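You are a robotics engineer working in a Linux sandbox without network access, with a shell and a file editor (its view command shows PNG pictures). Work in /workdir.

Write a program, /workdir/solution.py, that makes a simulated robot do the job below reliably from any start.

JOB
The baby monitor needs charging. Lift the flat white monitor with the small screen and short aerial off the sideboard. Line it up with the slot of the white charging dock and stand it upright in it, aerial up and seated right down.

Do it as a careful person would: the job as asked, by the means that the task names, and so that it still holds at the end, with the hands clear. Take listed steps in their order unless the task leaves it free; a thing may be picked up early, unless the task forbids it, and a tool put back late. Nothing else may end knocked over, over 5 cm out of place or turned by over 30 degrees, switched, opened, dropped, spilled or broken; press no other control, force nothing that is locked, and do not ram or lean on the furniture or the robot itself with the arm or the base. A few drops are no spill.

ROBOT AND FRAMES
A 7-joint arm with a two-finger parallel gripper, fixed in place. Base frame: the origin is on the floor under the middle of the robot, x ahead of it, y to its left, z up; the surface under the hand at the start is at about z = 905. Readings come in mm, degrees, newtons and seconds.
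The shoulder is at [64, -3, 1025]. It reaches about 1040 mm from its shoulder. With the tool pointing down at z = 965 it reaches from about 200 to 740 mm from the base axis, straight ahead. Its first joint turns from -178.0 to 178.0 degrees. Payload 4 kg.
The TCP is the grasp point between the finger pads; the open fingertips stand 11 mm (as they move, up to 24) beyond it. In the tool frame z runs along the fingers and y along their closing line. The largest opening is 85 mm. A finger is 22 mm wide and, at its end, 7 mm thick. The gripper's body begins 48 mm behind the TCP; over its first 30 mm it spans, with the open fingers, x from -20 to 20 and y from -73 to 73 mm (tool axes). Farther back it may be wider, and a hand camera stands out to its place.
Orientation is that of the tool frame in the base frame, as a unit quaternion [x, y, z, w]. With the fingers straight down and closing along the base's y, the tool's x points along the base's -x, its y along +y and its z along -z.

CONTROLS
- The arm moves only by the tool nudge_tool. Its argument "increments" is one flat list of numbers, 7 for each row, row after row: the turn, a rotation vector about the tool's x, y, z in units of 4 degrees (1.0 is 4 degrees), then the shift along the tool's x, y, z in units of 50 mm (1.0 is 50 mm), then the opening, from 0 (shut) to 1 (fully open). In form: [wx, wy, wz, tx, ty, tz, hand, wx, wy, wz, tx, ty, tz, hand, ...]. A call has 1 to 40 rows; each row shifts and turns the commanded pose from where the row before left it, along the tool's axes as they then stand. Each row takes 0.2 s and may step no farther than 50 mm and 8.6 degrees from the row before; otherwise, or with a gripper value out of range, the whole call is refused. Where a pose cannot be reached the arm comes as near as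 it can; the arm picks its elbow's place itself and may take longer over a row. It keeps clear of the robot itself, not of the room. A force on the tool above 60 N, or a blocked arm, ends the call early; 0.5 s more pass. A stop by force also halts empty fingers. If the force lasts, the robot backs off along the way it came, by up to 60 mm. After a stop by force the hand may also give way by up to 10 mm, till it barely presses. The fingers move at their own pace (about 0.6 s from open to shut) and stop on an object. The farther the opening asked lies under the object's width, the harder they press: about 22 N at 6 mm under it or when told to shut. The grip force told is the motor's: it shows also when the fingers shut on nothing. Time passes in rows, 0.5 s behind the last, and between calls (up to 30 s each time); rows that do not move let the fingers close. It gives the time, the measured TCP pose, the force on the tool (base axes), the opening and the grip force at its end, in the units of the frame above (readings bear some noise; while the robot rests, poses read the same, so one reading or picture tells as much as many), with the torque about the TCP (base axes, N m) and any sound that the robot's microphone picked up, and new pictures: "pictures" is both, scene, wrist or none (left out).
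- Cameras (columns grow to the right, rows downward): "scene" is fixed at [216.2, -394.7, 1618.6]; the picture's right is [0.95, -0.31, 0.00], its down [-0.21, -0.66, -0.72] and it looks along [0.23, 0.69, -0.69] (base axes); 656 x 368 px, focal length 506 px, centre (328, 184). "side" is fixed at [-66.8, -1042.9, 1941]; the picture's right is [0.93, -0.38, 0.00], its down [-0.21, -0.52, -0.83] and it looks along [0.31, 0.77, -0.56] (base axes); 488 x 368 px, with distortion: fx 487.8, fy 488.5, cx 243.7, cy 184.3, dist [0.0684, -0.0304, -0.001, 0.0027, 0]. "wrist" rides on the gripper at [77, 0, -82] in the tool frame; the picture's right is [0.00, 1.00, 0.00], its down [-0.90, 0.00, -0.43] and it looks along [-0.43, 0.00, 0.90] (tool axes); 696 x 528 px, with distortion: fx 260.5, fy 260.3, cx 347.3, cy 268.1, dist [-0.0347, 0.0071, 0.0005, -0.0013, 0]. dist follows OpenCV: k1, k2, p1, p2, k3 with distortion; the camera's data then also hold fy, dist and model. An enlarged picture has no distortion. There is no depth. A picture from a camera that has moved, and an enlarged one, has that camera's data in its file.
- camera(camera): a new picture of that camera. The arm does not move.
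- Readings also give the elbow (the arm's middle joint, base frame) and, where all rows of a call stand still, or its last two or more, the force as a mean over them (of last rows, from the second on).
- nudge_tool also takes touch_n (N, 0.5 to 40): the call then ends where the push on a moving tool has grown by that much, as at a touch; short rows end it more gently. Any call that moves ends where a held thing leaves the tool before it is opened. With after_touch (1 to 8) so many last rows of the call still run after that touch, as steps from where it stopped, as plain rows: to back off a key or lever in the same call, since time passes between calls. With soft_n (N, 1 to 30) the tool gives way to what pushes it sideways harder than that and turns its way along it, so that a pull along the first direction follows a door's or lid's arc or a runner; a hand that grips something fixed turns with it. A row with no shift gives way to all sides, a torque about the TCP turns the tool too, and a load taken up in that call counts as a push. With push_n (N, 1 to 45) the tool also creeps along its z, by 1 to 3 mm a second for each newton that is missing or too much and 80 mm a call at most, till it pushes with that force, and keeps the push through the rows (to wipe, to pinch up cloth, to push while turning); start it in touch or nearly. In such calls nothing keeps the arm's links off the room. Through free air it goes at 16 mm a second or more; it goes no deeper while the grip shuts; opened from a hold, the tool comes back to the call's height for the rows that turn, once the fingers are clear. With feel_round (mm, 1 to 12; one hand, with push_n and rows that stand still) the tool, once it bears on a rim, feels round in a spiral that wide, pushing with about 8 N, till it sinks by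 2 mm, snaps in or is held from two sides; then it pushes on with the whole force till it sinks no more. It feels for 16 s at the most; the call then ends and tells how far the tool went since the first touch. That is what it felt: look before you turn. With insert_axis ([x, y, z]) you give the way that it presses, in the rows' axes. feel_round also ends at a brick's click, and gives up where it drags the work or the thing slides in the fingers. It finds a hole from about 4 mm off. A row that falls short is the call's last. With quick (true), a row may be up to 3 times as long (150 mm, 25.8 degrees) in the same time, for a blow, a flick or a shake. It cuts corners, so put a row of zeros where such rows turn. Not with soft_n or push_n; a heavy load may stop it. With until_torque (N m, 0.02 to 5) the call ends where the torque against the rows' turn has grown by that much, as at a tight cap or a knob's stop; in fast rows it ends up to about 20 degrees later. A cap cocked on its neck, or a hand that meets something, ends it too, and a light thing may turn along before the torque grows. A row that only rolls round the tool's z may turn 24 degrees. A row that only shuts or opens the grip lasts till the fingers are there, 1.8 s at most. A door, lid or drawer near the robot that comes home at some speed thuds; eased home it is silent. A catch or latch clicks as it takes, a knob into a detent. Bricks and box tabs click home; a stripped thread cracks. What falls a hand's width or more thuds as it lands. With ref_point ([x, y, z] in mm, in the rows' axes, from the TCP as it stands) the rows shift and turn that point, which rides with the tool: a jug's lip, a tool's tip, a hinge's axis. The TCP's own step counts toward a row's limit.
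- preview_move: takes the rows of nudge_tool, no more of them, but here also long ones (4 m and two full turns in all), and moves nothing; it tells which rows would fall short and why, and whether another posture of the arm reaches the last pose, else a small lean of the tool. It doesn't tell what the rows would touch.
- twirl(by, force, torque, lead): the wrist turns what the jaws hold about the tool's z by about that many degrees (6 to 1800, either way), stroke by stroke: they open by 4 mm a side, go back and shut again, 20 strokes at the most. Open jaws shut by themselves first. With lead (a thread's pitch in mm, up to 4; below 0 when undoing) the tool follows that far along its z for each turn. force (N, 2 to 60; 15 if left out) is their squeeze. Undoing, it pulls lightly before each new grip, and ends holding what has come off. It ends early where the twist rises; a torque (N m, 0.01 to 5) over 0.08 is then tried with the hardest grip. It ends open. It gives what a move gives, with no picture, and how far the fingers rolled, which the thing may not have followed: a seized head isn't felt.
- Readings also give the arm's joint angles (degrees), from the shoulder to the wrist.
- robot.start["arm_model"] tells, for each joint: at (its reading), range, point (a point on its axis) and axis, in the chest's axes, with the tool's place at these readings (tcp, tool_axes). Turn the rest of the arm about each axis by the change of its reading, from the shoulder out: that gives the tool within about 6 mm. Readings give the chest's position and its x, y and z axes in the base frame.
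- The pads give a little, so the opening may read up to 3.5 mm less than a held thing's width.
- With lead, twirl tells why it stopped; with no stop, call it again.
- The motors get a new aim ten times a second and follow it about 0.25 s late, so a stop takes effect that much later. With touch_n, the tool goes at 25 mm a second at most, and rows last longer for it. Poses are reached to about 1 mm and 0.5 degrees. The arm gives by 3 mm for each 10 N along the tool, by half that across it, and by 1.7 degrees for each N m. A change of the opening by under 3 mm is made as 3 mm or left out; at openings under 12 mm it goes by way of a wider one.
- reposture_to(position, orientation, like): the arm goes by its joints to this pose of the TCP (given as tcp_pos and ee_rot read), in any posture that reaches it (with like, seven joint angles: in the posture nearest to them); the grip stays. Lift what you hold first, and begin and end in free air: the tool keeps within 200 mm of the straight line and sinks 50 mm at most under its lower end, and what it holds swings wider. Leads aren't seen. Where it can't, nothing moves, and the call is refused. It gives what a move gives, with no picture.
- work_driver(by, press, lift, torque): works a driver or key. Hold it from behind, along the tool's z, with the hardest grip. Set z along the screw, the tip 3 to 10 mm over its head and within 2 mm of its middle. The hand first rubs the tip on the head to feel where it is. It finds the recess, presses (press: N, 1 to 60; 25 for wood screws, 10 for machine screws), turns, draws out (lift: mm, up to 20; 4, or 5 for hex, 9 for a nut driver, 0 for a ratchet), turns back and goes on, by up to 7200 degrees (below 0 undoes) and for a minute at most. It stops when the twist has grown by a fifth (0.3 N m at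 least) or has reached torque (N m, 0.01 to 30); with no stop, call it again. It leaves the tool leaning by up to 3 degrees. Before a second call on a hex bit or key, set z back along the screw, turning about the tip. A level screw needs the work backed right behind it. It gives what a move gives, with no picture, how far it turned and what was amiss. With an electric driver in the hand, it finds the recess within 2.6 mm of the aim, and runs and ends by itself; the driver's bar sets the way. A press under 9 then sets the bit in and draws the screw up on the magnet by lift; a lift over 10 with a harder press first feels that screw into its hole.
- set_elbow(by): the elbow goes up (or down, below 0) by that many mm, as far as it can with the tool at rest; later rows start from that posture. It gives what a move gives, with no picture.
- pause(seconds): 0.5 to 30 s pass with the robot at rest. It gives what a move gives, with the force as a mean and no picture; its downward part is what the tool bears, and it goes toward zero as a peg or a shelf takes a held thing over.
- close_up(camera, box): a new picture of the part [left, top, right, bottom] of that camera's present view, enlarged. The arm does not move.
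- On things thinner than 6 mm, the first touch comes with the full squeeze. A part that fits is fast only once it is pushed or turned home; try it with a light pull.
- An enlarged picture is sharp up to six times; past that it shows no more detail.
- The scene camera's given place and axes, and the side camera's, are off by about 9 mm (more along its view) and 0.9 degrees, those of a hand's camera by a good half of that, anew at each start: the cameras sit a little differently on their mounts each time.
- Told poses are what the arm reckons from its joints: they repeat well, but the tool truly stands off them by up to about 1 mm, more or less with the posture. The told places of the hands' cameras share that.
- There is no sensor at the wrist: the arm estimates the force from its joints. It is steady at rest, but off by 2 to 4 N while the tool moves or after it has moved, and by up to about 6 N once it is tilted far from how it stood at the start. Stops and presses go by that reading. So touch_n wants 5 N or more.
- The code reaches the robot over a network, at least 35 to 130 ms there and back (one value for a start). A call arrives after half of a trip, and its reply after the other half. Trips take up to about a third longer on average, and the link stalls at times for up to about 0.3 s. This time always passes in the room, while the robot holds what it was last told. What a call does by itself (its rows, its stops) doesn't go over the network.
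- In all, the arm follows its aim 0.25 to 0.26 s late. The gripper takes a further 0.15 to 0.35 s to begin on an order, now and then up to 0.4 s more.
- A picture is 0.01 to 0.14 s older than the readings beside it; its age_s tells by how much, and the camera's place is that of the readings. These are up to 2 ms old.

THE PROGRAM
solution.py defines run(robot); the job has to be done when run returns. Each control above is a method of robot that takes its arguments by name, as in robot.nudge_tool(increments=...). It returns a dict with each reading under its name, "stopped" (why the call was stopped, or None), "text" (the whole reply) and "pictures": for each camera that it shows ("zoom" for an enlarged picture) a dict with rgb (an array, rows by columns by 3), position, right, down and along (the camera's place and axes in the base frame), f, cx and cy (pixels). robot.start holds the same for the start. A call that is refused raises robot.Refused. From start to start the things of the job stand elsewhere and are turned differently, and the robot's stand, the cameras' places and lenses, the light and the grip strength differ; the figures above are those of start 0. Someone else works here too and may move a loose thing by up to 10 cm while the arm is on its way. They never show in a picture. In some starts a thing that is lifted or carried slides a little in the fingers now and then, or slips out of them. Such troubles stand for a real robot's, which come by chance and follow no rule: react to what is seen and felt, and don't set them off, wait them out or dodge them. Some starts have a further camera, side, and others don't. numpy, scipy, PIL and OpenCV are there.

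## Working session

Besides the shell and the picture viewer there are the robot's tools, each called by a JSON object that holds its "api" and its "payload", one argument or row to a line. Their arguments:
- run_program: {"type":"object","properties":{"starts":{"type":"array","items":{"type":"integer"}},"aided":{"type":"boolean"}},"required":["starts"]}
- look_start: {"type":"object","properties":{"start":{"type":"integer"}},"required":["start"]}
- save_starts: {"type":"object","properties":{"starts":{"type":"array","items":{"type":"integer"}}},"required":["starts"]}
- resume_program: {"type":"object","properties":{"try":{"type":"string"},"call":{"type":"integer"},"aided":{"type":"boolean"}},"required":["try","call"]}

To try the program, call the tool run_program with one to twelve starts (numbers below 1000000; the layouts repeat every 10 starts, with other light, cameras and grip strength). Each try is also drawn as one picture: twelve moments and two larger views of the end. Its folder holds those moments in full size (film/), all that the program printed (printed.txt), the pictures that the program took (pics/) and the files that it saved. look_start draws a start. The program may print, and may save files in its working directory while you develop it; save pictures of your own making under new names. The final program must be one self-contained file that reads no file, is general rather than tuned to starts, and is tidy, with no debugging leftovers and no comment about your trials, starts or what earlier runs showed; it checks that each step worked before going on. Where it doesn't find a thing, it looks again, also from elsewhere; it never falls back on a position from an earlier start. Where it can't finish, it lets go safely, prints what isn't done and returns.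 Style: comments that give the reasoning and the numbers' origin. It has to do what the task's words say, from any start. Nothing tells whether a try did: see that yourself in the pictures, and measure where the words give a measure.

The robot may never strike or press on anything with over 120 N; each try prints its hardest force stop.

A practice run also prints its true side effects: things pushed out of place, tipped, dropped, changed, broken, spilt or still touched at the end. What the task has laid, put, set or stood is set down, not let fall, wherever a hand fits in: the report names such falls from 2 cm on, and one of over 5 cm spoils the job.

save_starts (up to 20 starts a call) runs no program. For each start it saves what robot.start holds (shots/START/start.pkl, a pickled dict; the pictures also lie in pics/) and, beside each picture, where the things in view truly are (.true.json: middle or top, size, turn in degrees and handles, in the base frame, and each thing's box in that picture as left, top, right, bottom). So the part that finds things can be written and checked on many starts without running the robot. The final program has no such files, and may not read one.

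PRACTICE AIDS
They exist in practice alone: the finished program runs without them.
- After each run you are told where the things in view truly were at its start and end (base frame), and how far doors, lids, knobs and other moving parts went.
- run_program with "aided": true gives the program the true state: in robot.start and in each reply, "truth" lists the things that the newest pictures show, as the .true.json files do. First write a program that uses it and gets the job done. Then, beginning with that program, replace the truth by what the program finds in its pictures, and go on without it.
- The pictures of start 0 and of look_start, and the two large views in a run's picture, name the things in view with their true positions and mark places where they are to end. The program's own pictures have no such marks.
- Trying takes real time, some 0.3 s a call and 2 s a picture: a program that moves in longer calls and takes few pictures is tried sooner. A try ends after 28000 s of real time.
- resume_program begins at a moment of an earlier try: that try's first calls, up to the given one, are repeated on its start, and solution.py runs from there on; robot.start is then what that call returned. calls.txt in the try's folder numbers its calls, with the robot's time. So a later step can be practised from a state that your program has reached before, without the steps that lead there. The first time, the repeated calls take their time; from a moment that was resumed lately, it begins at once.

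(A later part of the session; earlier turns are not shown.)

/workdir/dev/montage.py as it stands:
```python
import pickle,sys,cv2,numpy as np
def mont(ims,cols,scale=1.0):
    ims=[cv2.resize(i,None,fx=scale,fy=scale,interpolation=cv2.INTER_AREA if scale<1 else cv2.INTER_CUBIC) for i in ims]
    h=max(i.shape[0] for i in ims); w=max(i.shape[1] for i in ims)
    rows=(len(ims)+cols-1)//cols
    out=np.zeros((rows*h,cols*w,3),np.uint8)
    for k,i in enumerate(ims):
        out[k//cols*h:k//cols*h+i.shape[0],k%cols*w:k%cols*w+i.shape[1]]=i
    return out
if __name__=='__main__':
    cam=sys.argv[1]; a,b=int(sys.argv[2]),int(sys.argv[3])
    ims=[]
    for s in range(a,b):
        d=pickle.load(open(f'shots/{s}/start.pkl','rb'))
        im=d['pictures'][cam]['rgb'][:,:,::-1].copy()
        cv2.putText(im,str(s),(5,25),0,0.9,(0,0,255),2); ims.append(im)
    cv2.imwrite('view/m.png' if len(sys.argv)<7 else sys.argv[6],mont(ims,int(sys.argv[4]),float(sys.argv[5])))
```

View /workdir/view/scene.png

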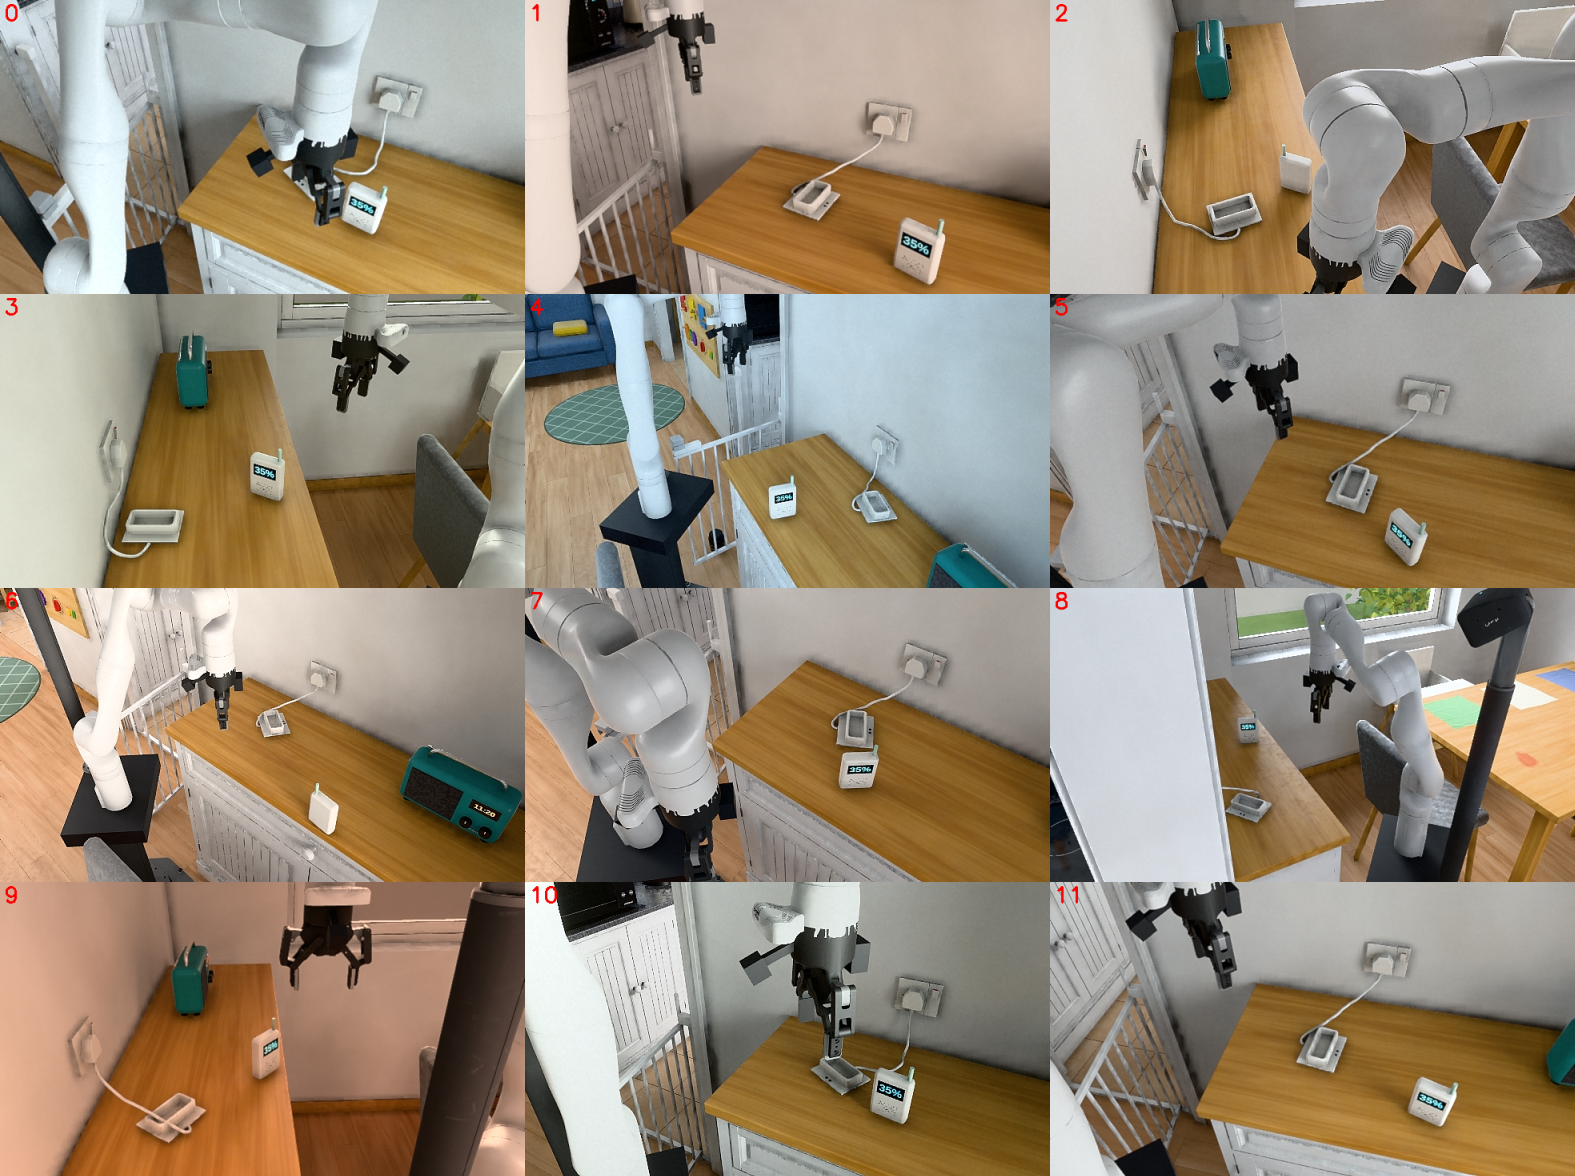

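View /workdir/view/wrist.png

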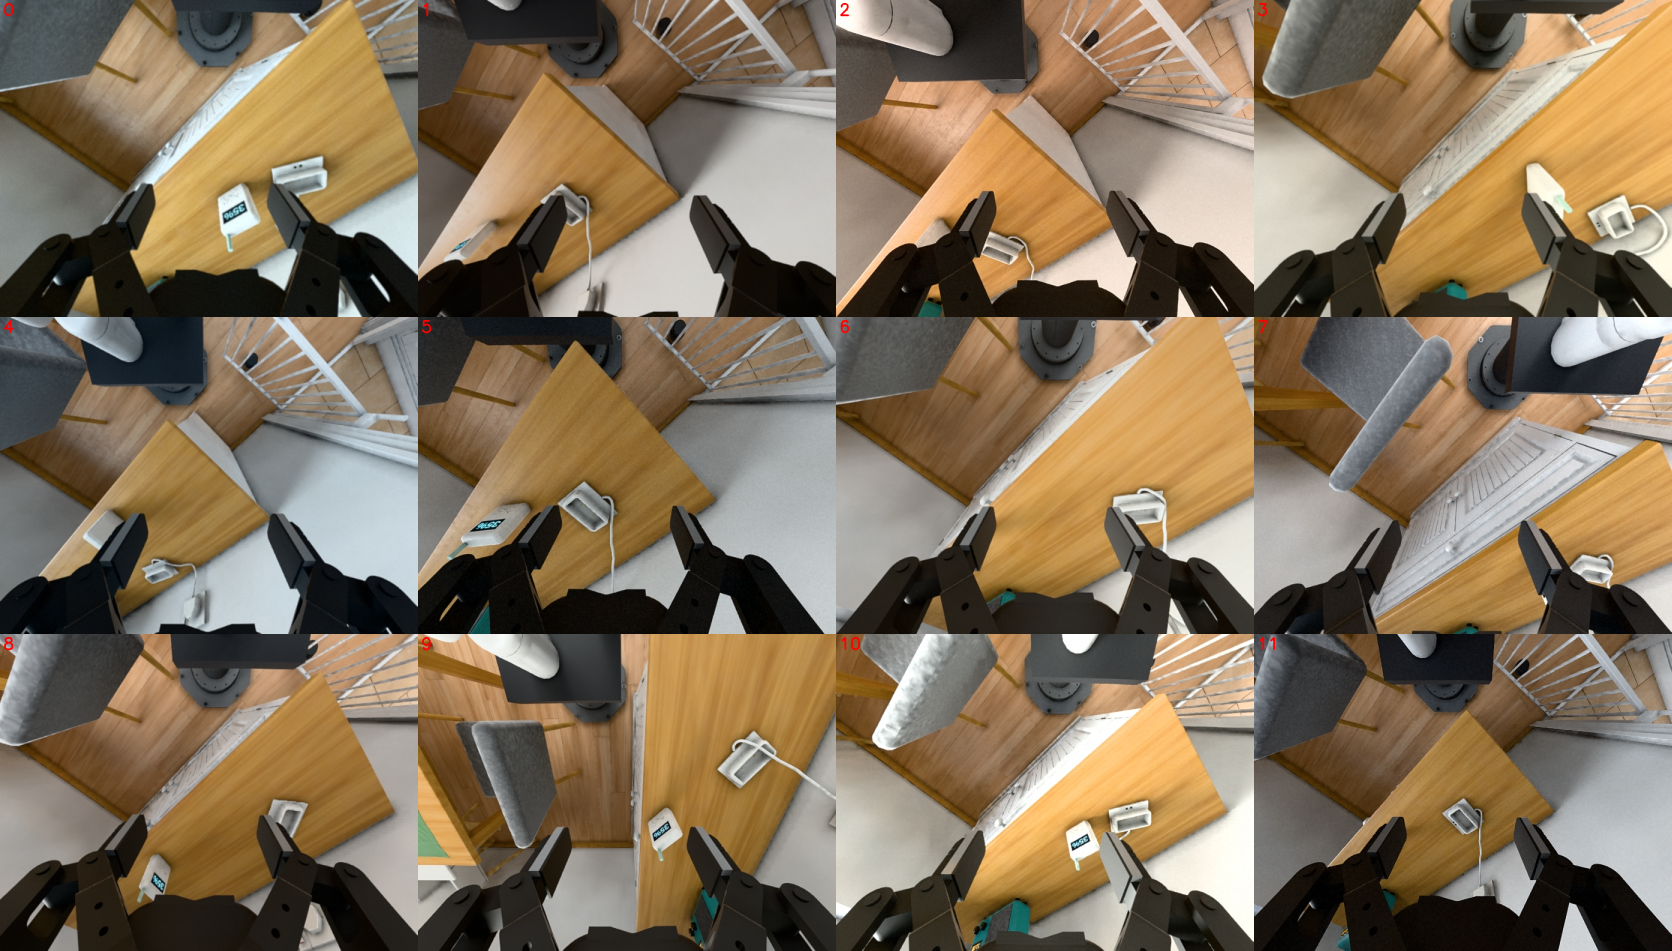

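```bash
cd /workdir && cat > solution.py <<'E'
import numpy as np, pickle, time
from scipy.spatial.transform import Rotation as Rot

def pose(r):
    return np.array(r['tcp_pos'],float), Rot.from_quat(r['ee_rot']).as_matrix()
def down(yaw):
    return Rot.from_euler('z',yaw,degrees=True).as_matrix()@np.diag([-1.,1,-1])
def rows(p0,R0,p1,R1,hand,step=40,turn=8):
    w=Rot.from_matrix(R0.T@R1).as_rotvec()
    n=int(max(1,np.ceil(np.linalg.norm(p1-p0)/step),np.ceil(np.degrees(np.linalg.norm(w))/turn)))
    out=[];R=R0
    for i in range(n):
        out.append(list(np.degrees(w)/n/4)+list(R.T@(p1-p0)/n/50)+[hand])
        R=R@Rot.from_rotvec(w/n).as_matrix()
    return out
def run(robot):
    r=robot.start
    log=[r]
    T={}
    def upd(r):
        for t in r.get('truth',[]):
            if 'centre' in t: T[t['name']]=t
    print(r['truth'])
    upd(r)
    def go(p,R,pics=None):
        nonlocal r
        p0,R0=pose(r)
        rw=rows(p0,R0,np.array(p,float),R,1.0)
        kw={} if pics is None else dict(pictures=pics)
        r=robot.nudge_tool(increments=[float(x) for a in rw for x in a],**kw)
        p1,R1=pose(r)
        print('go',np.round(p,1),'err',np.round(p1-p,2),np.round(np.degrees(Rot.from_matrix(R1@R.T).as_rotvec()),2),r['stopped'],r['time_s'],r['joint angles'],list(r.get('pictures',{})))
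        log.append(r); upd(r)
        return r
    p,R=pose(r)
    go([p[0],p[1],1250],R)
    print(r['text'])
    go([520,30,1300],down(0),'both')
    print(r['text'])
    m=np.array(T['baby monitor']['centre']);d=np.array(T['baby monitor dock']['centre'])
    def zoom(pt,half):
        c=r['pictures']['wrist']
        v=np.array(pt)-c['position']
        u=c['cx']+c['f']*(v@c['right'])/(v@c['along']); w=c['cy']+c['f']*(v@c['down'])/(v@c['along'])
        z=robot.close_up(camera='wrist',box=[int(u-half),int(w-half),int(u+half),int(w+half)])
        log.append(z)
        print(z['text'],{k:(v if k!='rgb' else v.shape) for k,v in z['pictures']['zoom'].items()})
    for yaw in (0,-45,45,90):
        R=down(yaw)
        go(np.array([d[0],d[1],1100])-R[:,0]*50,R,'wrist')
        zoom(d,70)
    for yaw in (90,45,0,-45,-90):
        R=down(yaw)
        go(np.array([m[0],m[1],1120])+R[:,0]*20,R,'wrist')
        zoom(m,90)
    pickle.dump(log,open('log.pkl','wb'))
E
```

```text
(no output)
```

{"api": "run_program", "payload": {
  "starts": [0],
  "aided": true
}}

```text
start 0: the program ran to its end; ended at 20 s after 20 calls; force stops 0; side effects: none; picture: runs/002_start0/film.png
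truly, at the start (base frame, mm): baby monitor middle [576.0, 15.0, 972.0], turned -51.0 degrees; baby monitor dock top [535.0, 162.0, 917.0], turned -73.0 degrees; baby monitor dock middle [535.0, 162.0, 920.0], turned -73.0 degrees; monitor dock cord middle [684.0, 175.0, 934.0]; monitor dock plug middle [742.0, 219.0, 1045.0], turned -45.0 degrees; monitor dock socket switch middle [780.0, 195.0, 1065.0], turned to 20.0 degrees (shut 0.0, open 20.0)
truly, at the end (base frame, mm): baby monitor middle [576.0, 15.0, 972.0], turned -51.0 degrees; baby monitor dock top [535.0, 162.0, 917.0], turned -73.0 degrees; baby monitor dock middle [535.0, 162.0, 920.0], turned -73.0 degrees; monitor dock cord middle [684.0, 175.0, 934.0]; monitor dock plug middle [742.0, 219.0, 1045.0], turned -45.0 degrees; monitor dock socket switch middle [780.0, 195.0, 1065.0], turned to 20.0 degrees (shut 0.0, open 20.0)
truly, parts that move: monitor dock socket switch turns from 0 (shut) to 20 (open) degrees: 20 at the start, 20 to 20 on the way, 20 at the end; sideboard drawer slides from 0 (shut) to 260 (open) mm: 0 at the start, 0 to 0 on the way, 0 at the end
mes; it has an f, cx and cy of its own {'position': array([ 535.3,  135.1, 1181.1]), 'right': array([-1.e+00,  1.e-04,  6.e-04]), 'down': array([4.000e-04, 9.010e-01, 4.339e-01]), 'along': array([-5.000e-04,  4.339e-01, -9.010e-01]), 'f': 954.1, 'cx': 348.2, 'cy': 612.0, 'age_s': 0.039, 'rgb': (524, 696, 3)}
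go [ 576.   -5. 1120.] err [-1.5 -0.8 -0.2] [0.24 0.08 0.  ] None 13.2 [27.8, 37.4, 67.1, 56.2, -35.4, 104.4, -65.8] ['wrist']
2.88 times; it has an f, cx and cy of its own {'position': array([ 574.9,  -83.8, 1200.5]), 'right': array([-1.    ,  0.0023,  0.0018]), 'down': array([0.0029, 0.9006, 0.4348]), 'along': array([-6.000e-04,  4.348e-01, -9.006e-01]), 'f': 750.1, 'cx': 354.0, 'cy': 297.4, 'age_s': 0.054, 'rgb': (524, 696, 3)}
go [5.619e+02 9.000e-01 1.120e+03] err [-0.36  0.34  0.  ] [-0.38 -0.28 -0.59] None 15.1 [33.9, 39.3, 78.6, 60.2, -40.0, 105.7, -107.2] ['wrist']
2.88 times; it has an f, cx and cy of its own {'position': array([ 506.5,  -52.1, 1201.1]), 'right': array([-0.6997,  0.7144, -0.005 ]), 'down': array([0.6436, 0.6333, 0.4298]), 'along': array([ 0.3102,  0.2975, -0.9029]), 'f': 750.1, 'cx': 348.3, 'cy': 297.4, 'age_s': 0.046, 'rgb': (524, 696, 3)}
go [ 556.   15. 1120.] err [ 0.5  0.6 -0.7] [-0.23  0.    0.23] None 16.9 [36.9, 41.4, 84.9, 61.3, -43.7, 107.9, -150.1] ['wrist']
2.88 times; it has an f, cx and cy of its own {'position': array([ 479.9,   15.7, 1200.1]), 'right': array([-0.0025,  1.    , -0.0014]), 'down': array([0.9026, 0.0028, 0.4304]), 'along': array([ 4.304e-01, -1.000e-04, -9.026e-01]), 'f': 750.1, 'cx': 351.3, 'cy': 297.4, 'age_s': 0.037, 'rgb': (524, 696, 3)}
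go [ 561.9   29.1 1120. ] err [-1.86 -4.84 -0.6 ] [ 0.26  0.02 13.68] None 18.6 [36.7, 50.1, 102.0, 60.1, -57.7, 117.4, -175.5] ['wrist']
2.88 times; it has an f, cx and cy of its own {'position': array([ 494.6,   63.9, 1200.8]), 'right': array([0.5197, 0.8543, 0.0037]), 'down': array([ 0.7721, -0.4715,  0.426 ]), 'along': array([ 0.3657, -0.2186, -0.9047]), 'f': 750.1, 'cx': 351.3, 'cy': 300.3, 'age_s': 0.026, 'rgb': (524, 696, 3)}
go [ 576.   35. 1120.] err [-16.5 -10.5  -0.3] [ 0.25 -0.08 58.31] None 19.5 [36.9, 50.0, 102.0, 60.3, -57.6, 117.4, -175.9] ['wrist']
2.88 times; it has an f, cx and cy of its own {'position': array([ 494.2,   64. , 1201.1]), 'right': array([0.5263, 0.8503, 0.0046]), 'down': array([ 0.7683, -0.4778,  0.4259]), 'along': array([ 0.3643, -0.2206, -0.9048]), 'f': 750.1, 'cx': 348.3, 'cy': 297.4, 'age_s': 0.054, 'rgb': (524, 696, 3)}
```

```bash
cd /workdir && ls runs/002_start0 runs/002_start0/* | head -80; cut -c1-260 runs/002_start0/printed.txt | head -50; cat runs/002_start0/calls.txt | cut -c1-150 | head -8
```

```text
runs/002_start0/calls.txt
runs/002_start0/film.png
runs/002_start0/log.pkl
runs/002_start0/printed.txt
runs/002_start0/solution.py

runs/002_start0:
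calls.txt
film
film.png
log.pkl
pics
printed.txt
solution.py

runs/002_start0/film:
00_0s.png
01_0s.png
02_4s.png
03_4s.png
04_4s.png
05_10s.png
06_10s.png
07_15s.png
08_15s.png
09_15s.png
10_20s.png
11_20s.png

runs/002_start0/pics:
000_scene.json
000_scene.png
000_side.json
000_side.png
000_wrist.json
000_wrist.png
002_scene.json
002_scene.png
002_wrist.json
002_wrist.png
003_wrist.json
003_wrist.png
004_zoom.json
004_zoom.png
005_wrist.json
005_wrist.png
006_zoom.json
006_zoom.png
007_wrist.json
007_wrist.png
009_zoom.json
009_zoom.png
010_wrist.json
010_wrist.png
011_zoom.json
011_zoom.png
012_wrist.json
012_wrist.png
013_zoom.json
013_zoom.png
014_wrist.json
014_wrist.png
016_zoom.json
016_zoom.png
017_wrist.json
017_wrist.png
018_zoom.json
018_zoom.png
019_wrist.json
019_wrist.png
020_zoom.json
020_zoom.png
021_wrist.json
021_wrist.png
022_zoom.json
022_zoom.png
[{'name': 'baby monitor', 'centre': [576.0, 15.0, 972.0], 'size': [76.0, 28.0, 135.0], 'yaw': -51.0, 'tilt': 0, 'foot_top_z': [905.0, 1040.0]}, {'name': 'baby monitor dock', 'top': [535.0, 162.0, 917.0], 'size': [84.0, 34.0], 'yaw': -73.0}, {'name': 'baby moni
go [ 417.8  -44.4 1250. ] err [ 1.  -0.2 -0.5] [-0.11 -0.   -0.  ] None 1.5 [44.6, 20.7, 88.4, 59.8, -23.4, 117.4, -147.7] []
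time_s: 1.5
tcp_pos: [418.8, -44.6, 1249.5]
ee_rot: [0.0, 1.0, -0.001, 0.001]
wrist_force: [0.8, 0.8, 2.1]
moment: [-0.19, -0.02, -0.03]
grip_width: 85.1
gripper_force: 0.1
joint angles: [44.6, 20.7, 88.4, 59.8, -23.4, 117.4, -147.7]
elbow: [177.6, 100.0, 1416.0]
joints allow a turn about the tool's z of: [20.0, -340.0]
chest position: [0.0, 0.0, 1024.6]
chest axes: [[1.0, 0.0, 0.0], [0.0, 1.0, 0.0], [0.0, 0.0, 1.0]]
go [ 520   30 1300] err [-72.7 -52.9 -35.4] [ 0.    0.   -0.11] None 3.7 [16.7, 15.5, 33.8, 49.1, -9.6, 117.6, -168.4] ['scene', 'wrist']
time_s: 3.7
tcp_pos: [447.3, -22.9, 1264.6]
ee_rot: [0.001, 1.0, 0.0, 0.0]
wrist_force: [1.7, -0.6, -0.3]
moment: [-0.01, 0.13, -0.09]
grip_width: 85.1
gripper_force: 0.2
joint angles: [16.7, 15.5, 33.8, 49.1, -9.6, 117.6, -168.4]
elbow: [173.1, 27.0, 1429.1]
out of reach, approached as far as the arm can: row 2 (row 2: joint 6 at its end (1 is at the shoulder); short by 28.0 mm and 0.0 degrees)
joints allow a turn about the tool's z of: [0.0, -360.0]
chest position: [0.0, 0.0, 1024.6]
chest axes: [[1.0, 0.0, 0.0], [0.0, 1.0, 0.0], [0.0, 0.0, 1.0]]
go [ 585.  162. 1100.] err [0.  0.  0.6] [-0.23  0.11 -0.11] None 5.8 [41.1, 41.9, 64.1, 50.1, -38.3, 104.8, -175.6] ['wrist']
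3.66 times; it has an f, cx and cy of its own {'position': array([ 508.9,  162.2, 1180.5]), 'right': array([ 1.6e-03,  1.0e+00, -1.0e-04]), 'down': array([ 0.9025, -0.0014,  0.4306]), 'along': array([ 4.306e-01, -8.000e-04, -9.025e-01]), 'f': 954.1, 'cx': 348.
go [ 570.4  126.6 1100. ] err [ 9.14 23.06 -1.5 ] [-0.07 -0.47 30.75] None 7.3 [45.7, 54.1, 101.0, 54.5, -64.2, 117.3, -175.3] ['wrist']
3.67 times; it has an f, cx and cy of its own {'position': array([ 504.1,  168.7, 1178.7]), 'right': array([0.2454, 0.9695, 0.0041]), 'down': array([ 0.8711, -0.2223,  0.4379]), 'along': array([ 0.4255, -0.1039, -0.899 ]), 'f': 955.3, 'cx': 348.2, 'cy': 597.2,
go [ 570.4  197.4 1100. ] err [-0.06 -0.56 -0.2 ] [-0.04  0.11  0.28] None 9.6 [47.7, 44.9, 75.4, 51.3, -45.8, 107.7, -130.0] ['wrist']
3.66 times; it has an f, cx and cy of its own {'position': array([ 516.4,  142.5, 1181. ]), 'right': array([-0.7102,  0.704 ,  0.0021]), 'down': array([0.6359, 0.6403, 0.4309]), 'along': array([ 0.3019,  0.3073, -0.9024]), 'f': 954.1, 'cx': 348.2, 'cy': 608.2,
go [ 535.  212. 1100.] err [0.1 0.6 0.5] [ 0.16 -0.    0.16] None 11.4 [53.7, 38.9, 68.9, 58.9, -37.0, 102.0, -89.0] ['wrist']
3.66 times; it has an f, cx and cy of its own {'position': array([ 535.3,  135.1, 1181.1]), 'right': array([-1.e+00,  1.e-04,  6.e-04]), 'down': array([4.000e-04, 9.010e-01, 4.339e-01]), 'along': array([-5.000e-04,  4.339e-01, -9.010e-01]), 'f': 954.1, 'cx': 3
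go [ 576.   -5. 1120.] err [-1.5 -0.8 -0.2] [0.24 0.08 0.  ] None 13.2 [27.8, 37.4, 67.1, 56.2, -35.4, 104.4, -65.8] ['wrist']
2.88 times; it has an f, cx and cy of its own {'position': array([ 574.9,  -83.8, 1200.5]), 'right': array([-1.    ,  0.0023,  0.0018]), 'down': array([0.0029, 0.9006, 0.4348]), 'along': array([-6.000e-04,  4.348e-01, -9.006e-01]), 'f': 750.1, 'cx': 354.0, 'cy
go [5.619e+02 9.000e-01 1.120e+03] err [-0.36  0.34  0.  ] [-0.38 -0.28 -0.59] None 15.1 [33.9, 39.3, 78.6, 60.2, -40.0, 105.7, -107.2] ['wrist']
2.88 times; it has an f, cx and cy of its own {'position': array([ 506.5,  -52.1, 1201.1]), 'right': array([-0.6997,  0.7144, -0.005 ]), 'down': array([0.6436, 0.6333, 0.4298]), 'along': array([ 0.3102,  0.2975, -0.9029]), 'f': 750.1, 'cx': 348.3, 'cy': 297.4,
go [ 556.   15. 1120.] err [ 0.5  0.6 -0.7] [-0.23  0.    0.23] None 16.9 [36.9, 41.4, 84.9, 61.3, -43.7, 107.9, -150.1] ['wrist']
2.88 times; it has an f, cx and cy of its own {'position': array([ 479.9,   15.7, 1200.1]), 'right': array([-0.0025,  1.    , -0.0014]), 'down': array([0.9026, 0.0028, 0.4304]), 'along': array([ 4.304e-01, -1.000e-04, -9.026e-01]), 'f': 750.1, 'cx': 351.3, 'cy
go [ 561.9   29.1 1120. ] err [-1.86 -4.84 -0.6 ] [ 0.26  0.02 13.68] None 18.6 [36.7, 50.1, 102.0, 60.1, -57.7, 117.4, -175.5] ['wrist']
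2.88 times; it has an f, cx and cy of its own {'position': array([ 494.6,   63.9, 1200.8]), 'right': array([0.5197, 0.8543, 0.0037]), 'down': array([ 0.7721, -0.4715,  0.426 ]), 'along': array([ 0.3657, -0.2186, -0.9047]), 'f': 750.1, 'cx': 351.3, 'cy': 300.3,
go [ 576.   35. 1120.] err [-16.5 -10.5  -0.3] [ 0.25 -0.08 58.31] None 19.5 [36.9, 50.0, 102.0, 60.3, -57.6, 117.4, -175.9] ['wrist']
2.88 times; it has an f, cx and cy of its own {'position': array([ 494.2,   64. , 1201.1]), 'right': array([0.5263, 0.8503, 0.0046]), 'down': array([ 0.7683, -0.4778,  0.4259]), 'along': array([ 0.3643, -0.2206, -0.9048]), 'f': 750.1, 'cx': 348.3, 'cy': 297.4,
1 1.5 s nudge_tool
2 3.7 s nudge_tool
3 5.8 s nudge_tool
4 5.9 s close_up
5 7.3 s nudge_tool
6 7.4 s close_up
7 9.6 s nudge_tool
8 9.6 s close_up
```

```bash
cd /workdir && cat > dev/m2.py <<'E'
import sys,cv2
sys.path.insert(0,'dev')
from montage import mont
out,cols,sc=sys.argv[1],int(sys.argv[2]),float(sys.argv[3])
ims=[]
for f in sys.argv[4:]:
    im=cv2.imread(f); cv2.putText(im,'/'.join(f.split('/')[1::2])[-28:],(5,22),0,0.7,(0,0,255),2); ims.append(im)
cv2.imwrite(out,mont(ims,cols,sc))
E
P=runs/002_start0/pics; python3 dev/m2.py view/a.png 2 1 $P/004_zoom.png $P/009_zoom.png $P/011_zoom.png $P/010_wrist.png;  python3 dev/m2.py view/b.png 2 1 $P/013_zoom.png $P/016_zoom.png $P/018_zoom.png $P/014_wrist.png
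```

```text
(no output)
```

View /workdir/view/a.png

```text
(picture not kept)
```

View /workdir/view/b.png

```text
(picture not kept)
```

```bash
cd /workdir && ls . dev runs && python3 - <<'E'
import pickle
log=pickle.load(open('runs/002_start0/log.pkl','rb'))
for i,r in enumerate(log[:6]):
    print(i,[k for k in r.keys()], {c:[k for k in p] for c,p in r.get('pictures',{}).items()})
print(log[4]['text'])
E
```

```text
.:
dev
pics
runs
shots
solution.py
start0
view

dev:
m2.py
montage.py

runs:
002_start0
0 ['stopped', 'text', 'time_s', 'tcp_pos', 'ee_rot', 'wrist_force', 'moment', 'grip_width', 'gripper_force', 'joint angles', 'elbow', 'chest position', 'chest axes', 'truth', 'pictures', 'arm_model'] {'scene': ['position', 'right', 'down', 'along', 'f', 'cx', 'cy', 'age_s', 'rgb'], 'wrist': ['position', 'right', 'down', 'along', 'f', 'cx', 'cy', 'fy', 'dist', 'model', 'age_s', 'rgb'], 'side': ['position', 'right', 'down', 'along', 'f', 'cx', 'cy', 'fy', 'dist', 'model', 'age_s', 'rgb']}
1 ['stopped', 'text', 'time_s', 'tcp_pos', 'ee_rot', 'wrist_force', 'moment', 'grip_width', 'gripper_force', 'joint angles', 'elbow', "joints allow a turn about the tool's z of", 'chest position', 'chest axes', 'truth', 'pictures'] {}
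2 ['stopped', 'text', 'time_s', 'tcp_pos', 'ee_rot', 'wrist_force', 'moment', 'grip_width', 'gripper_force', 'joint angles', 'elbow', 'out of reach, approached as far as the arm can', "joints allow a turn about the tool's z of", 'chest position', 'chest axes', 'truth', 'pictures'] {'scene': ['position', 'right', 'down', 'along', 'f', 'cx', 'cy', 'age_s', 'rgb'], 'wrist': ['position', 'right', 'down', 'along', 'f', 'cx', 'cy', 'fy', 'dist', 'model', 'age_s', 'rgb']}
3 ['stopped', 'text', 'time_s', 'tcp_pos', 'ee_rot', 'wrist_force', 'moment', 'grip_width', 'gripper_force', 'joint angles', 'elbow', "joints allow a turn about the tool's z of", 'chest position', 'chest axes', 'truth', 'pictures'] {'wrist': ['position', 'right', 'down', 'along', 'f', 'cx', 'cy', 'fy', 'dist', 'model', 'age_s', 'rgb']}
4 ['stopped', 'text', '3.66 times; it has an f, cx and cy of its own', 'truth', 'pictures'] {'zoom': ['position', 'right', 'down', 'along', 'f', 'cx', 'cy', 'age_s', 'rgb']}
5 ['stopped', 'text', 'time_s', 'tcp_pos', 'ee_rot', 'wrist_force', 'moment', 'grip_width', 'gripper_force', 'joint angles', 'elbow', 'out of reach, approached as far as the arm can', "joints allow a turn about the tool's z of", 'chest position', 'chest axes', 'truth', 'pictures'] {'wrist': ['position', 'right', 'down', 'along', 'f', 'cx', 'cy', 'fy', 'dist', 'model', 'age_s', 'rgb']}
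3.66 times; it has an f, cx and cy of its own
```

View /workdir/runs/002_start0/film.png

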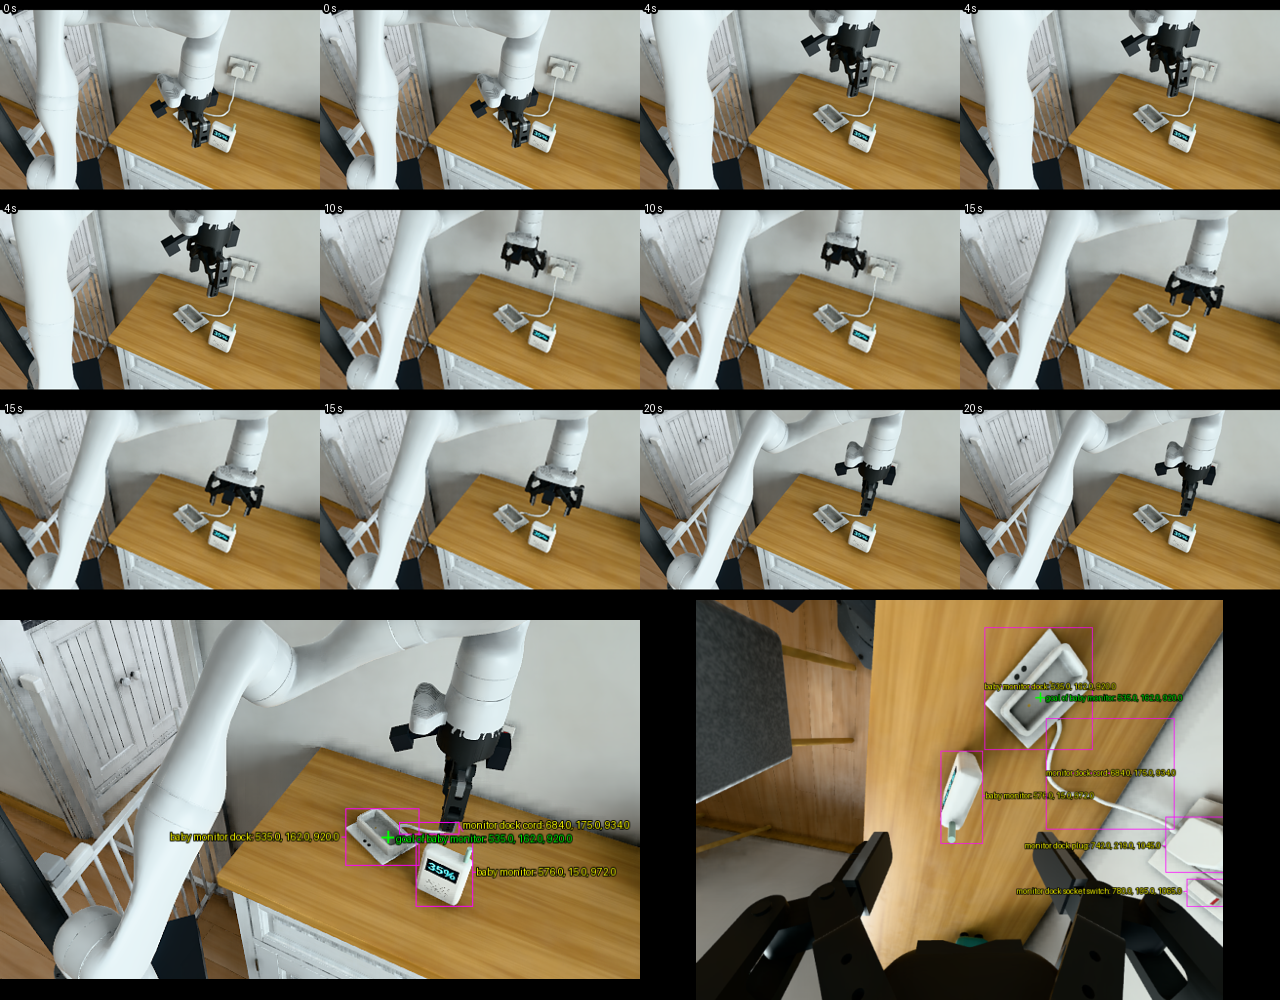

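```bash
cd /workdir && cat > dev/kin.py <<'E'
import numpy as np
from scipy.spatial.transform import Rotation as Rot
def rot(axis,deg):
    a=np.asarray(axis,float); a=a/np.linalg.norm(a); t=np.radians(deg)
    K=np.array([[0,-a[2],a[1]],[a[2],0,-a[0]],[-a[1],a[0],0]])
    return np.eye(3)+np.sin(t)*K+(1-np.cos(t))*K@K
class Kin:
    def __init__(s,start):
        m=start['arm_model']; o=np.array(start['chest position']); A=np.array(start['chest axes']).T
        s.at=np.array(m['at']); s.lim=np.array(m['range'])
        s.pt=np.array(m['point'])@A.T+o; s.ax=np.array(m['axis'])@A.T
        s.ax/=np.linalg.norm(s.ax,axis=1)[:,None]
        s.p=A@np.array(m['tcp'])+o; s.R=A@np.array(m['tool_axes']).T
    def fk(s,q):
        R=np.eye(3);t=np.zeros(3);P=[];Ax=[]
        for i in range(7):
            P.append(R@s.pt[i]+t);Ax.append(R@s.ax[i])
            Ri=rot(s.ax[i],q[i]-s.at[i]); t=t+R@(s.pt[i]-Ri@s.pt[i]); R=R@Ri
        return R@s.p+t,R@s.R,np.array(P),np.array(Ax)
    def ik(s,p,R,q,n=40,center=0.0):
        q=np.array(q,float)
        for _ in range(n):
            pp,RR,P,Ax=s.fk(q)
            e=np.r_[(p-pp)/300,Rot.from_matrix(R@RR.T).as_rotvec()]
            J=np.vstack([np.cross(Ax,pp-P).T/300,Ax.T])
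            Ji=J.T@np.linalg.inv(J@J.T+1e-4*np.eye(6))
            dq=np.degrees(Ji@e)
            dq*=min(1,20/max(np.abs(dq).max(),1e-9))
            q=np.clip(q+dq,s.lim[:,0],s.lim[:,1])
            if np.abs(e).max()<3e-4: break
        pp,RR,_,_=s.fk(q)
        return q,np.linalg.norm(p-pp),np.degrees(Rot.from_matrix(R@RR.T).magnitude())
E
python3 - <<'E'
import pickle,sys,numpy as np
sys.path.insert(0,'dev')
from kin import *
np.set_printoptions(precision=2,suppress=True,linewidth=150)
log=pickle.load(open('runs/002_start0/log.pkl','rb'))
k=Kin(log[0])
qp=log[0]['joint angles']
for r in log:
    if 'tcp_pos' not in r: continue
    p,R,P,A=k.fk(r['joint angles'])
    Rm=Rot.from_quat(r['ee_rot']).as_matrix()
    q,e,a=k.ik(np.array(r['tcp_pos']),Rm,qp)
    print(p-r['tcp_pos'],np.degrees(Rot.from_matrix(R@Rm.T).as_rotvec()),q-r['joint angles'])
    qp=r['joint angles']
p,R,P,A=k.fk(np.zeros(7)); print(p,R,P,A)
E
```

```text
[ 0.02 -0.41  0.08] [-0.03  0.04 -0.05] [ 0.1  -0.02  0.05  0.05 -0.02 -0.03  0.01]
[-0.35 -0.3  -0.02] [-0.    0.05 -0.08] [ 0.11  0.43  0.98 -0.02 -0.6  -0.4   0.6 ]
[ 0.1  -0.05 -0.29] [-0.04  0.02  0.07] [ 14.98   4.26  31.15   0.43 -11.13  -0.6    9.45]
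[-0.13  0.11 -0.16] [ 0.15 -0.    0.08] [-0.08 -0.03 -0.3  -0.15  0.3  -0.01  0.6 ]
[-0.12 -0.26 -0.14] [-0.06 -0.06  0.13] [ 0.12 -1.58 -3.66 -0.14  2.94 -1.82  0.3 ]
[ 0.3  -0.89  0.29] [ 0.04 -0.11 -0.03] [  1.39   6.72  17.95  -0.06 -13.93   7.51   5.5 ]
[ 0.18 -0.76  0.18] [ 0.04 -0.04 -0.18] [ 0.16  0.22  0.45 -0.07 -0.32  0.2   0.27]
[ 0.14 -0.9  -0.31] [-0.03  0.03 -0.12] [ 0.11 -0.04  0.04  0.01 -0.02  0.02  0.03]
[-0.11  0.05 -0.4 ] [ 0.03  0.1  -0.03] [ 0.03 -0.15 -0.2   0.03  0.18 -0.17 -0.08]
[-0.32 -0.48  0.11] [ 0.09 -0.01 -0.18] [ 0.31  1.73  3.68 -0.06 -2.61  1.64  1.71]
[ 0.32 -0.62  0.08] [-0.08 -0.    0.05] [ 0.09 -0.06 -0.08  0.09  0.06 -0.4   0.5 ]
[-0.22  0.21 -0.02] [0.03 0.01 0.01] [-0.06  0.13  0.24 -0.05 -0.2  -0.4   0.9 ]
[  59.88    1.26 2069.29] [[-1. -0. -0.]
 [ 0. -1. -0.]
 [-0. -0.  1.]] [[  60.      0.    896.2 ]
 [  60.     -5.33 1024.6 ]
 [  59.96  -11.78 1234.94]
 [  59.86   -5.39 1445.37]
 [  59.83    0.95 1653.83]
 [  59.86    1.12 1759.79]
 [  59.85    1.26 1927.19]] [[ 0.  0.  1.]
 [-0.  1.  0.]
 [ 0.  0. -1.]
 [ 0.  1.  0.]
 [ 0.  0. -1.]
 [ 0.  1.  0.]
 [ 0.  0. -1.]]
```

```bash
cd /workdir && cat > dev/aided_body.py <<'E'
import pickle
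np.set_printoptions(precision=1,suppress=True,linewidth=170)
Z=np.array([0,0,1.])
def pose(r):
    return np.array(r['tcp_pos'],float), Rot.from_quat(r['ee_rot']).as_matrix()
def down(yaw):
    return rot(Z,yaw)@np.diag([-1.,1,-1])
class A:
    def __init__(s,robot):
        s.robot=robot; s.r=robot.start; s.k=Kin(robot.start); s.log=[]; s.T={}; s.take(s.r,'start'); s.hand=1.0
    def take(s,r,tag):
        if 'tcp_pos' in r: s.r=r
        r=dict(r); r['tag']=tag; s.log.append(r)
        for t in r.get('truth',[]):
            if 'centre' in t: s.T[t['name']]=t
            elif 'top' in t and t['name'] not in s.T: s.T[t['name']]=dict(centre=t['top'],yaw=t['yaw'])
        if 'tcp_pos' in r:
            m=s.T.get('baby monitor',{})
            print(f"{tag:9s} t={r['time_s']} p={r['tcp_pos']} F={r['wrist_force']} M={r['moment']} w={r['grip_width']} g={r['gripper_force']} stop={r['stopped']}", (m.get('centre'),m.get('yaw'),m.get('tilt'),m.get('foot_top_z')) if r.get('pictures') else '',[l for l in r['text'].split('\n') if l.split(':')[0] not in ('time_s','tcp_pos','ee_rot','wrist_force','moment','grip_width','gripper_force','joint angles','elbow','chest position','chest axes',"joints allow a turn about the tool's z of")])
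        return r
    def solve(s,p,R):
        az=np.degrees(np.arctan2(p[1],p[0]-60)); best=None
        for j7 in (-110,0,110):
            q,e,a=s.k.ik(p,R,[az,35,0,65,0,80,j7],60)
            mg=np.minimum(q-s.k.lim[:,0],s.k.lim[:,1]-q)
            if e<1 and a<.3:
                c=abs(q[2])+abs(q[4])*.3+10*np.maximum(0,15-mg).sum()
                if best is None or c<best[0]: best=(c,q)
        return best
    def path(s,p1,R1,step,turn):
        p0,R0=pose(s.r); q0=np.array(s.r['joint angles'])
        D=R0.T@R1; ax=np.cross(Z,D[:,2]); sw=np.arctan2(np.linalg.norm(ax),D[2,2]); ax=ax/max(np.linalg.norm(ax),1e-9)
        Tw=Rot.from_rotvec(-ax*sw).as_matrix()@D; tw=np.degrees(np.arctan2(Tw[1,0],Tw[0,0]))
        best=None
        for t in (tw,tw-360*np.sign(tw)):
            n=int(max(1,np.ceil(np.linalg.norm(p1-p0)/step),np.ceil(np.hypot(t,np.degrees(sw))/turn)))
            P=[(p0+(p1-p0)*u,R0@Rot.from_rotvec(ax*sw*u).as_matrix()@rot(Z,t*u)) for u in np.linspace(0,1,n+1)]
            q=q0;err=0
            for p,R in P[1:]:
                q,e,a=s.k.ik(p,R,q,8); err=max(err,e+3*a)
            if best is None or err<best[0]-2: best=(err,P)
            if err<1.5: break
        return best[1]
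    def go(s,p,R,tag,step=40,turn=8,**kw):
        P=s.path(np.array(p,float),R,step,turn)
        rows=[[*(np.degrees(Rot.from_matrix(a[1].T@b[1]).as_rotvec())/4),*(a[1].T@(b[0]-a[0])/50),s.hand] for a,b in zip(P,P[1:])]
        while rows:
            ch,rows=rows[:40],rows[40:]
            r=s.robot.nudge_tool(increments=[float(x) for a in ch for x in a],**(kw if not rows else {}))
            s.take(r,tag)
        p1,R1=pose(r); print('      err',p1-p,np.degrees(Rot.from_matrix(R1@R.T).as_rotvec()),r['joint angles'])
        return r
    def grip(s,h,tag,**kw):
        s.hand=h
        return s.take(s.robot.nudge_tool(increments=[0,0,0,0,0,0,h]*2,**kw),tag)
    def zoom(s,pt,mm,cam='wrist',c=None):
        c=c or s.r['pictures'][cam]
        v=np.array(pt)-c['position']; d=v@c['along']; half=c['f']*mm/d
        u=c['cx']+c['f']*(v@c['right'])/d; w=c['cy']+c['f']*(v@c['down'])/d
        H,W=c['rgb'].shape[:2]
        box=[int(max(0,u-half)),int(max(0,w-half)),int(min(W,u+half)),int(min(H,w+half))]
        try: s.take(s.robot.close_up(camera=cam,box=box),'zoom_'+cam)
        except s.robot.Refused as e: print('refused',e)
def run(robot):
    s=A(robot)
    try: job(s,robot)
    finally: pickle.dump(s.log,open('log.pkl','wb'))
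def job(s,robot):
    sc=robot.start['pictures']['scene']
    def mon(): t=s.T['baby monitor']; return np.array([*t['centre'][:2],905.]),t['yaw']
    def dock(): t=s.T['baby monitor dock']; return np.array([*t['centre'][:2],917.]),t['yaw']
    m,my=mon(); d,dy=dock()
    mid=(m+d)/2; az=np.degrees(np.arctan2(mid[1],mid[0]))
    p=np.array([450*np.cos(np.radians(az)),450*np.sin(np.radians(az)),1220]); R=rot(Z,az)@rot([0,1,0],-15)@down(70)
    q=s.solve(p,R)[1]; print('like',q)
    s.take(robot.reposture_to(position=p.tolist(),orientation=Rot.from_matrix(R).as_quat().tolist(),like=q.tolist()),'repost'); print(s.r['joint angles'])
    s.grip(1.0,'survey',pictures='both')
    m,my=mon(); d,dy=dock()
    n=np.array([0,1.,0]) if d[1]>400 else np.array([.707,.707,0])
    best=None
    for tilt in (0,-20,20,-35,35,-50,50):
        for flip in (0,180):
            G=rot([0,1,0],tilt)@down(flip); g=np.array([0,0,88.])
            c=abs(tilt)*3; ok=True
            for o,y,up in ((m,my,70),(d,dy,40)):
                Rw=rot(Z,y)@G
                for dz in (0,up):
                    b=s.solve(o+g+dz*Z,Rw)
                    if b is None: ok=False;break
                    c+=b[0]*.2
                if not ok: break
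            if not ok: continue
            c+=30*(rot(Z,dy)@G)[:,0]@n+(60 if G[2,0]<-.1 else 0)
            if best is None or c<best[0]: best=(c,tilt,flip,G,g)
        if best and abs(tilt)<1: break
    print('grasp',best[:3]); G,g=best[3:]
    Rm=rot(Z,my)@G; Rd=rot(Z,dy)@G
    if best[1]==0:
        b=s.solve(d+g+85*Z,Rd)
        if b: s.go(d+g+85*Z,Rd,'overdock',pictures='both'); s.zoom(d,80)
    s.go(m+g+110*Z,Rm,'overmon',pictures='both'); m,my=mon(); Rm=rot(Z,my)@G
    s.go(m+g-Rm[:,2]*75,Rm,'pre',pictures='both'); m,my=mon(); Rm=rot(Z,my)@G; s.zoom(m+80*Z,70)
    s.go(m+g-Rm[:,2]*75,Rm,'pre2')
    s.go(m+g,Rm,'atgrasp',step=15,touch_n=10,pictures='both')
    s.grip(0,'shut',pictures='both'); s.zoom(m+70*Z,60)
    p0,_=pose(s.r)
    s.go(m+g+50*Z,Rm,'lift',step=15,pictures='both'); s.zoom(m+120*Z,60); s.zoom(m+120*Z,130,'scene',sc)
    d,dy=dock(); Rd=rot(Z,dy)@G
    s.go(d+g+38*Z,Rd,'carry',step=30,pictures='both'); s.zoom(d+80*Z,70); s.zoom(d+80*Z,130,'scene',sc)
    d,dy=dock(); Rd=rot(Z,dy)@G
    s.go(d+g+24*Z,Rd,'hover',step=10,pictures='both')
    s.go(d+g-6*Z,Rd,'insert',step=3,touch_n=8,pictures='both'); s.zoom(d+40*Z,70)
    s.grip(0.6,'open',pictures='both')
    p,R=pose(s.r)
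    s.go(p-R[:,2]*75,R,'away',step=20,pictures='both'); s.zoom(d+40*Z,80); s.zoom(d+60*Z,130,'scene',sc)
E
cat dev/kin.py dev/aided_body.py > solution.py
```

```text
(no output)
```

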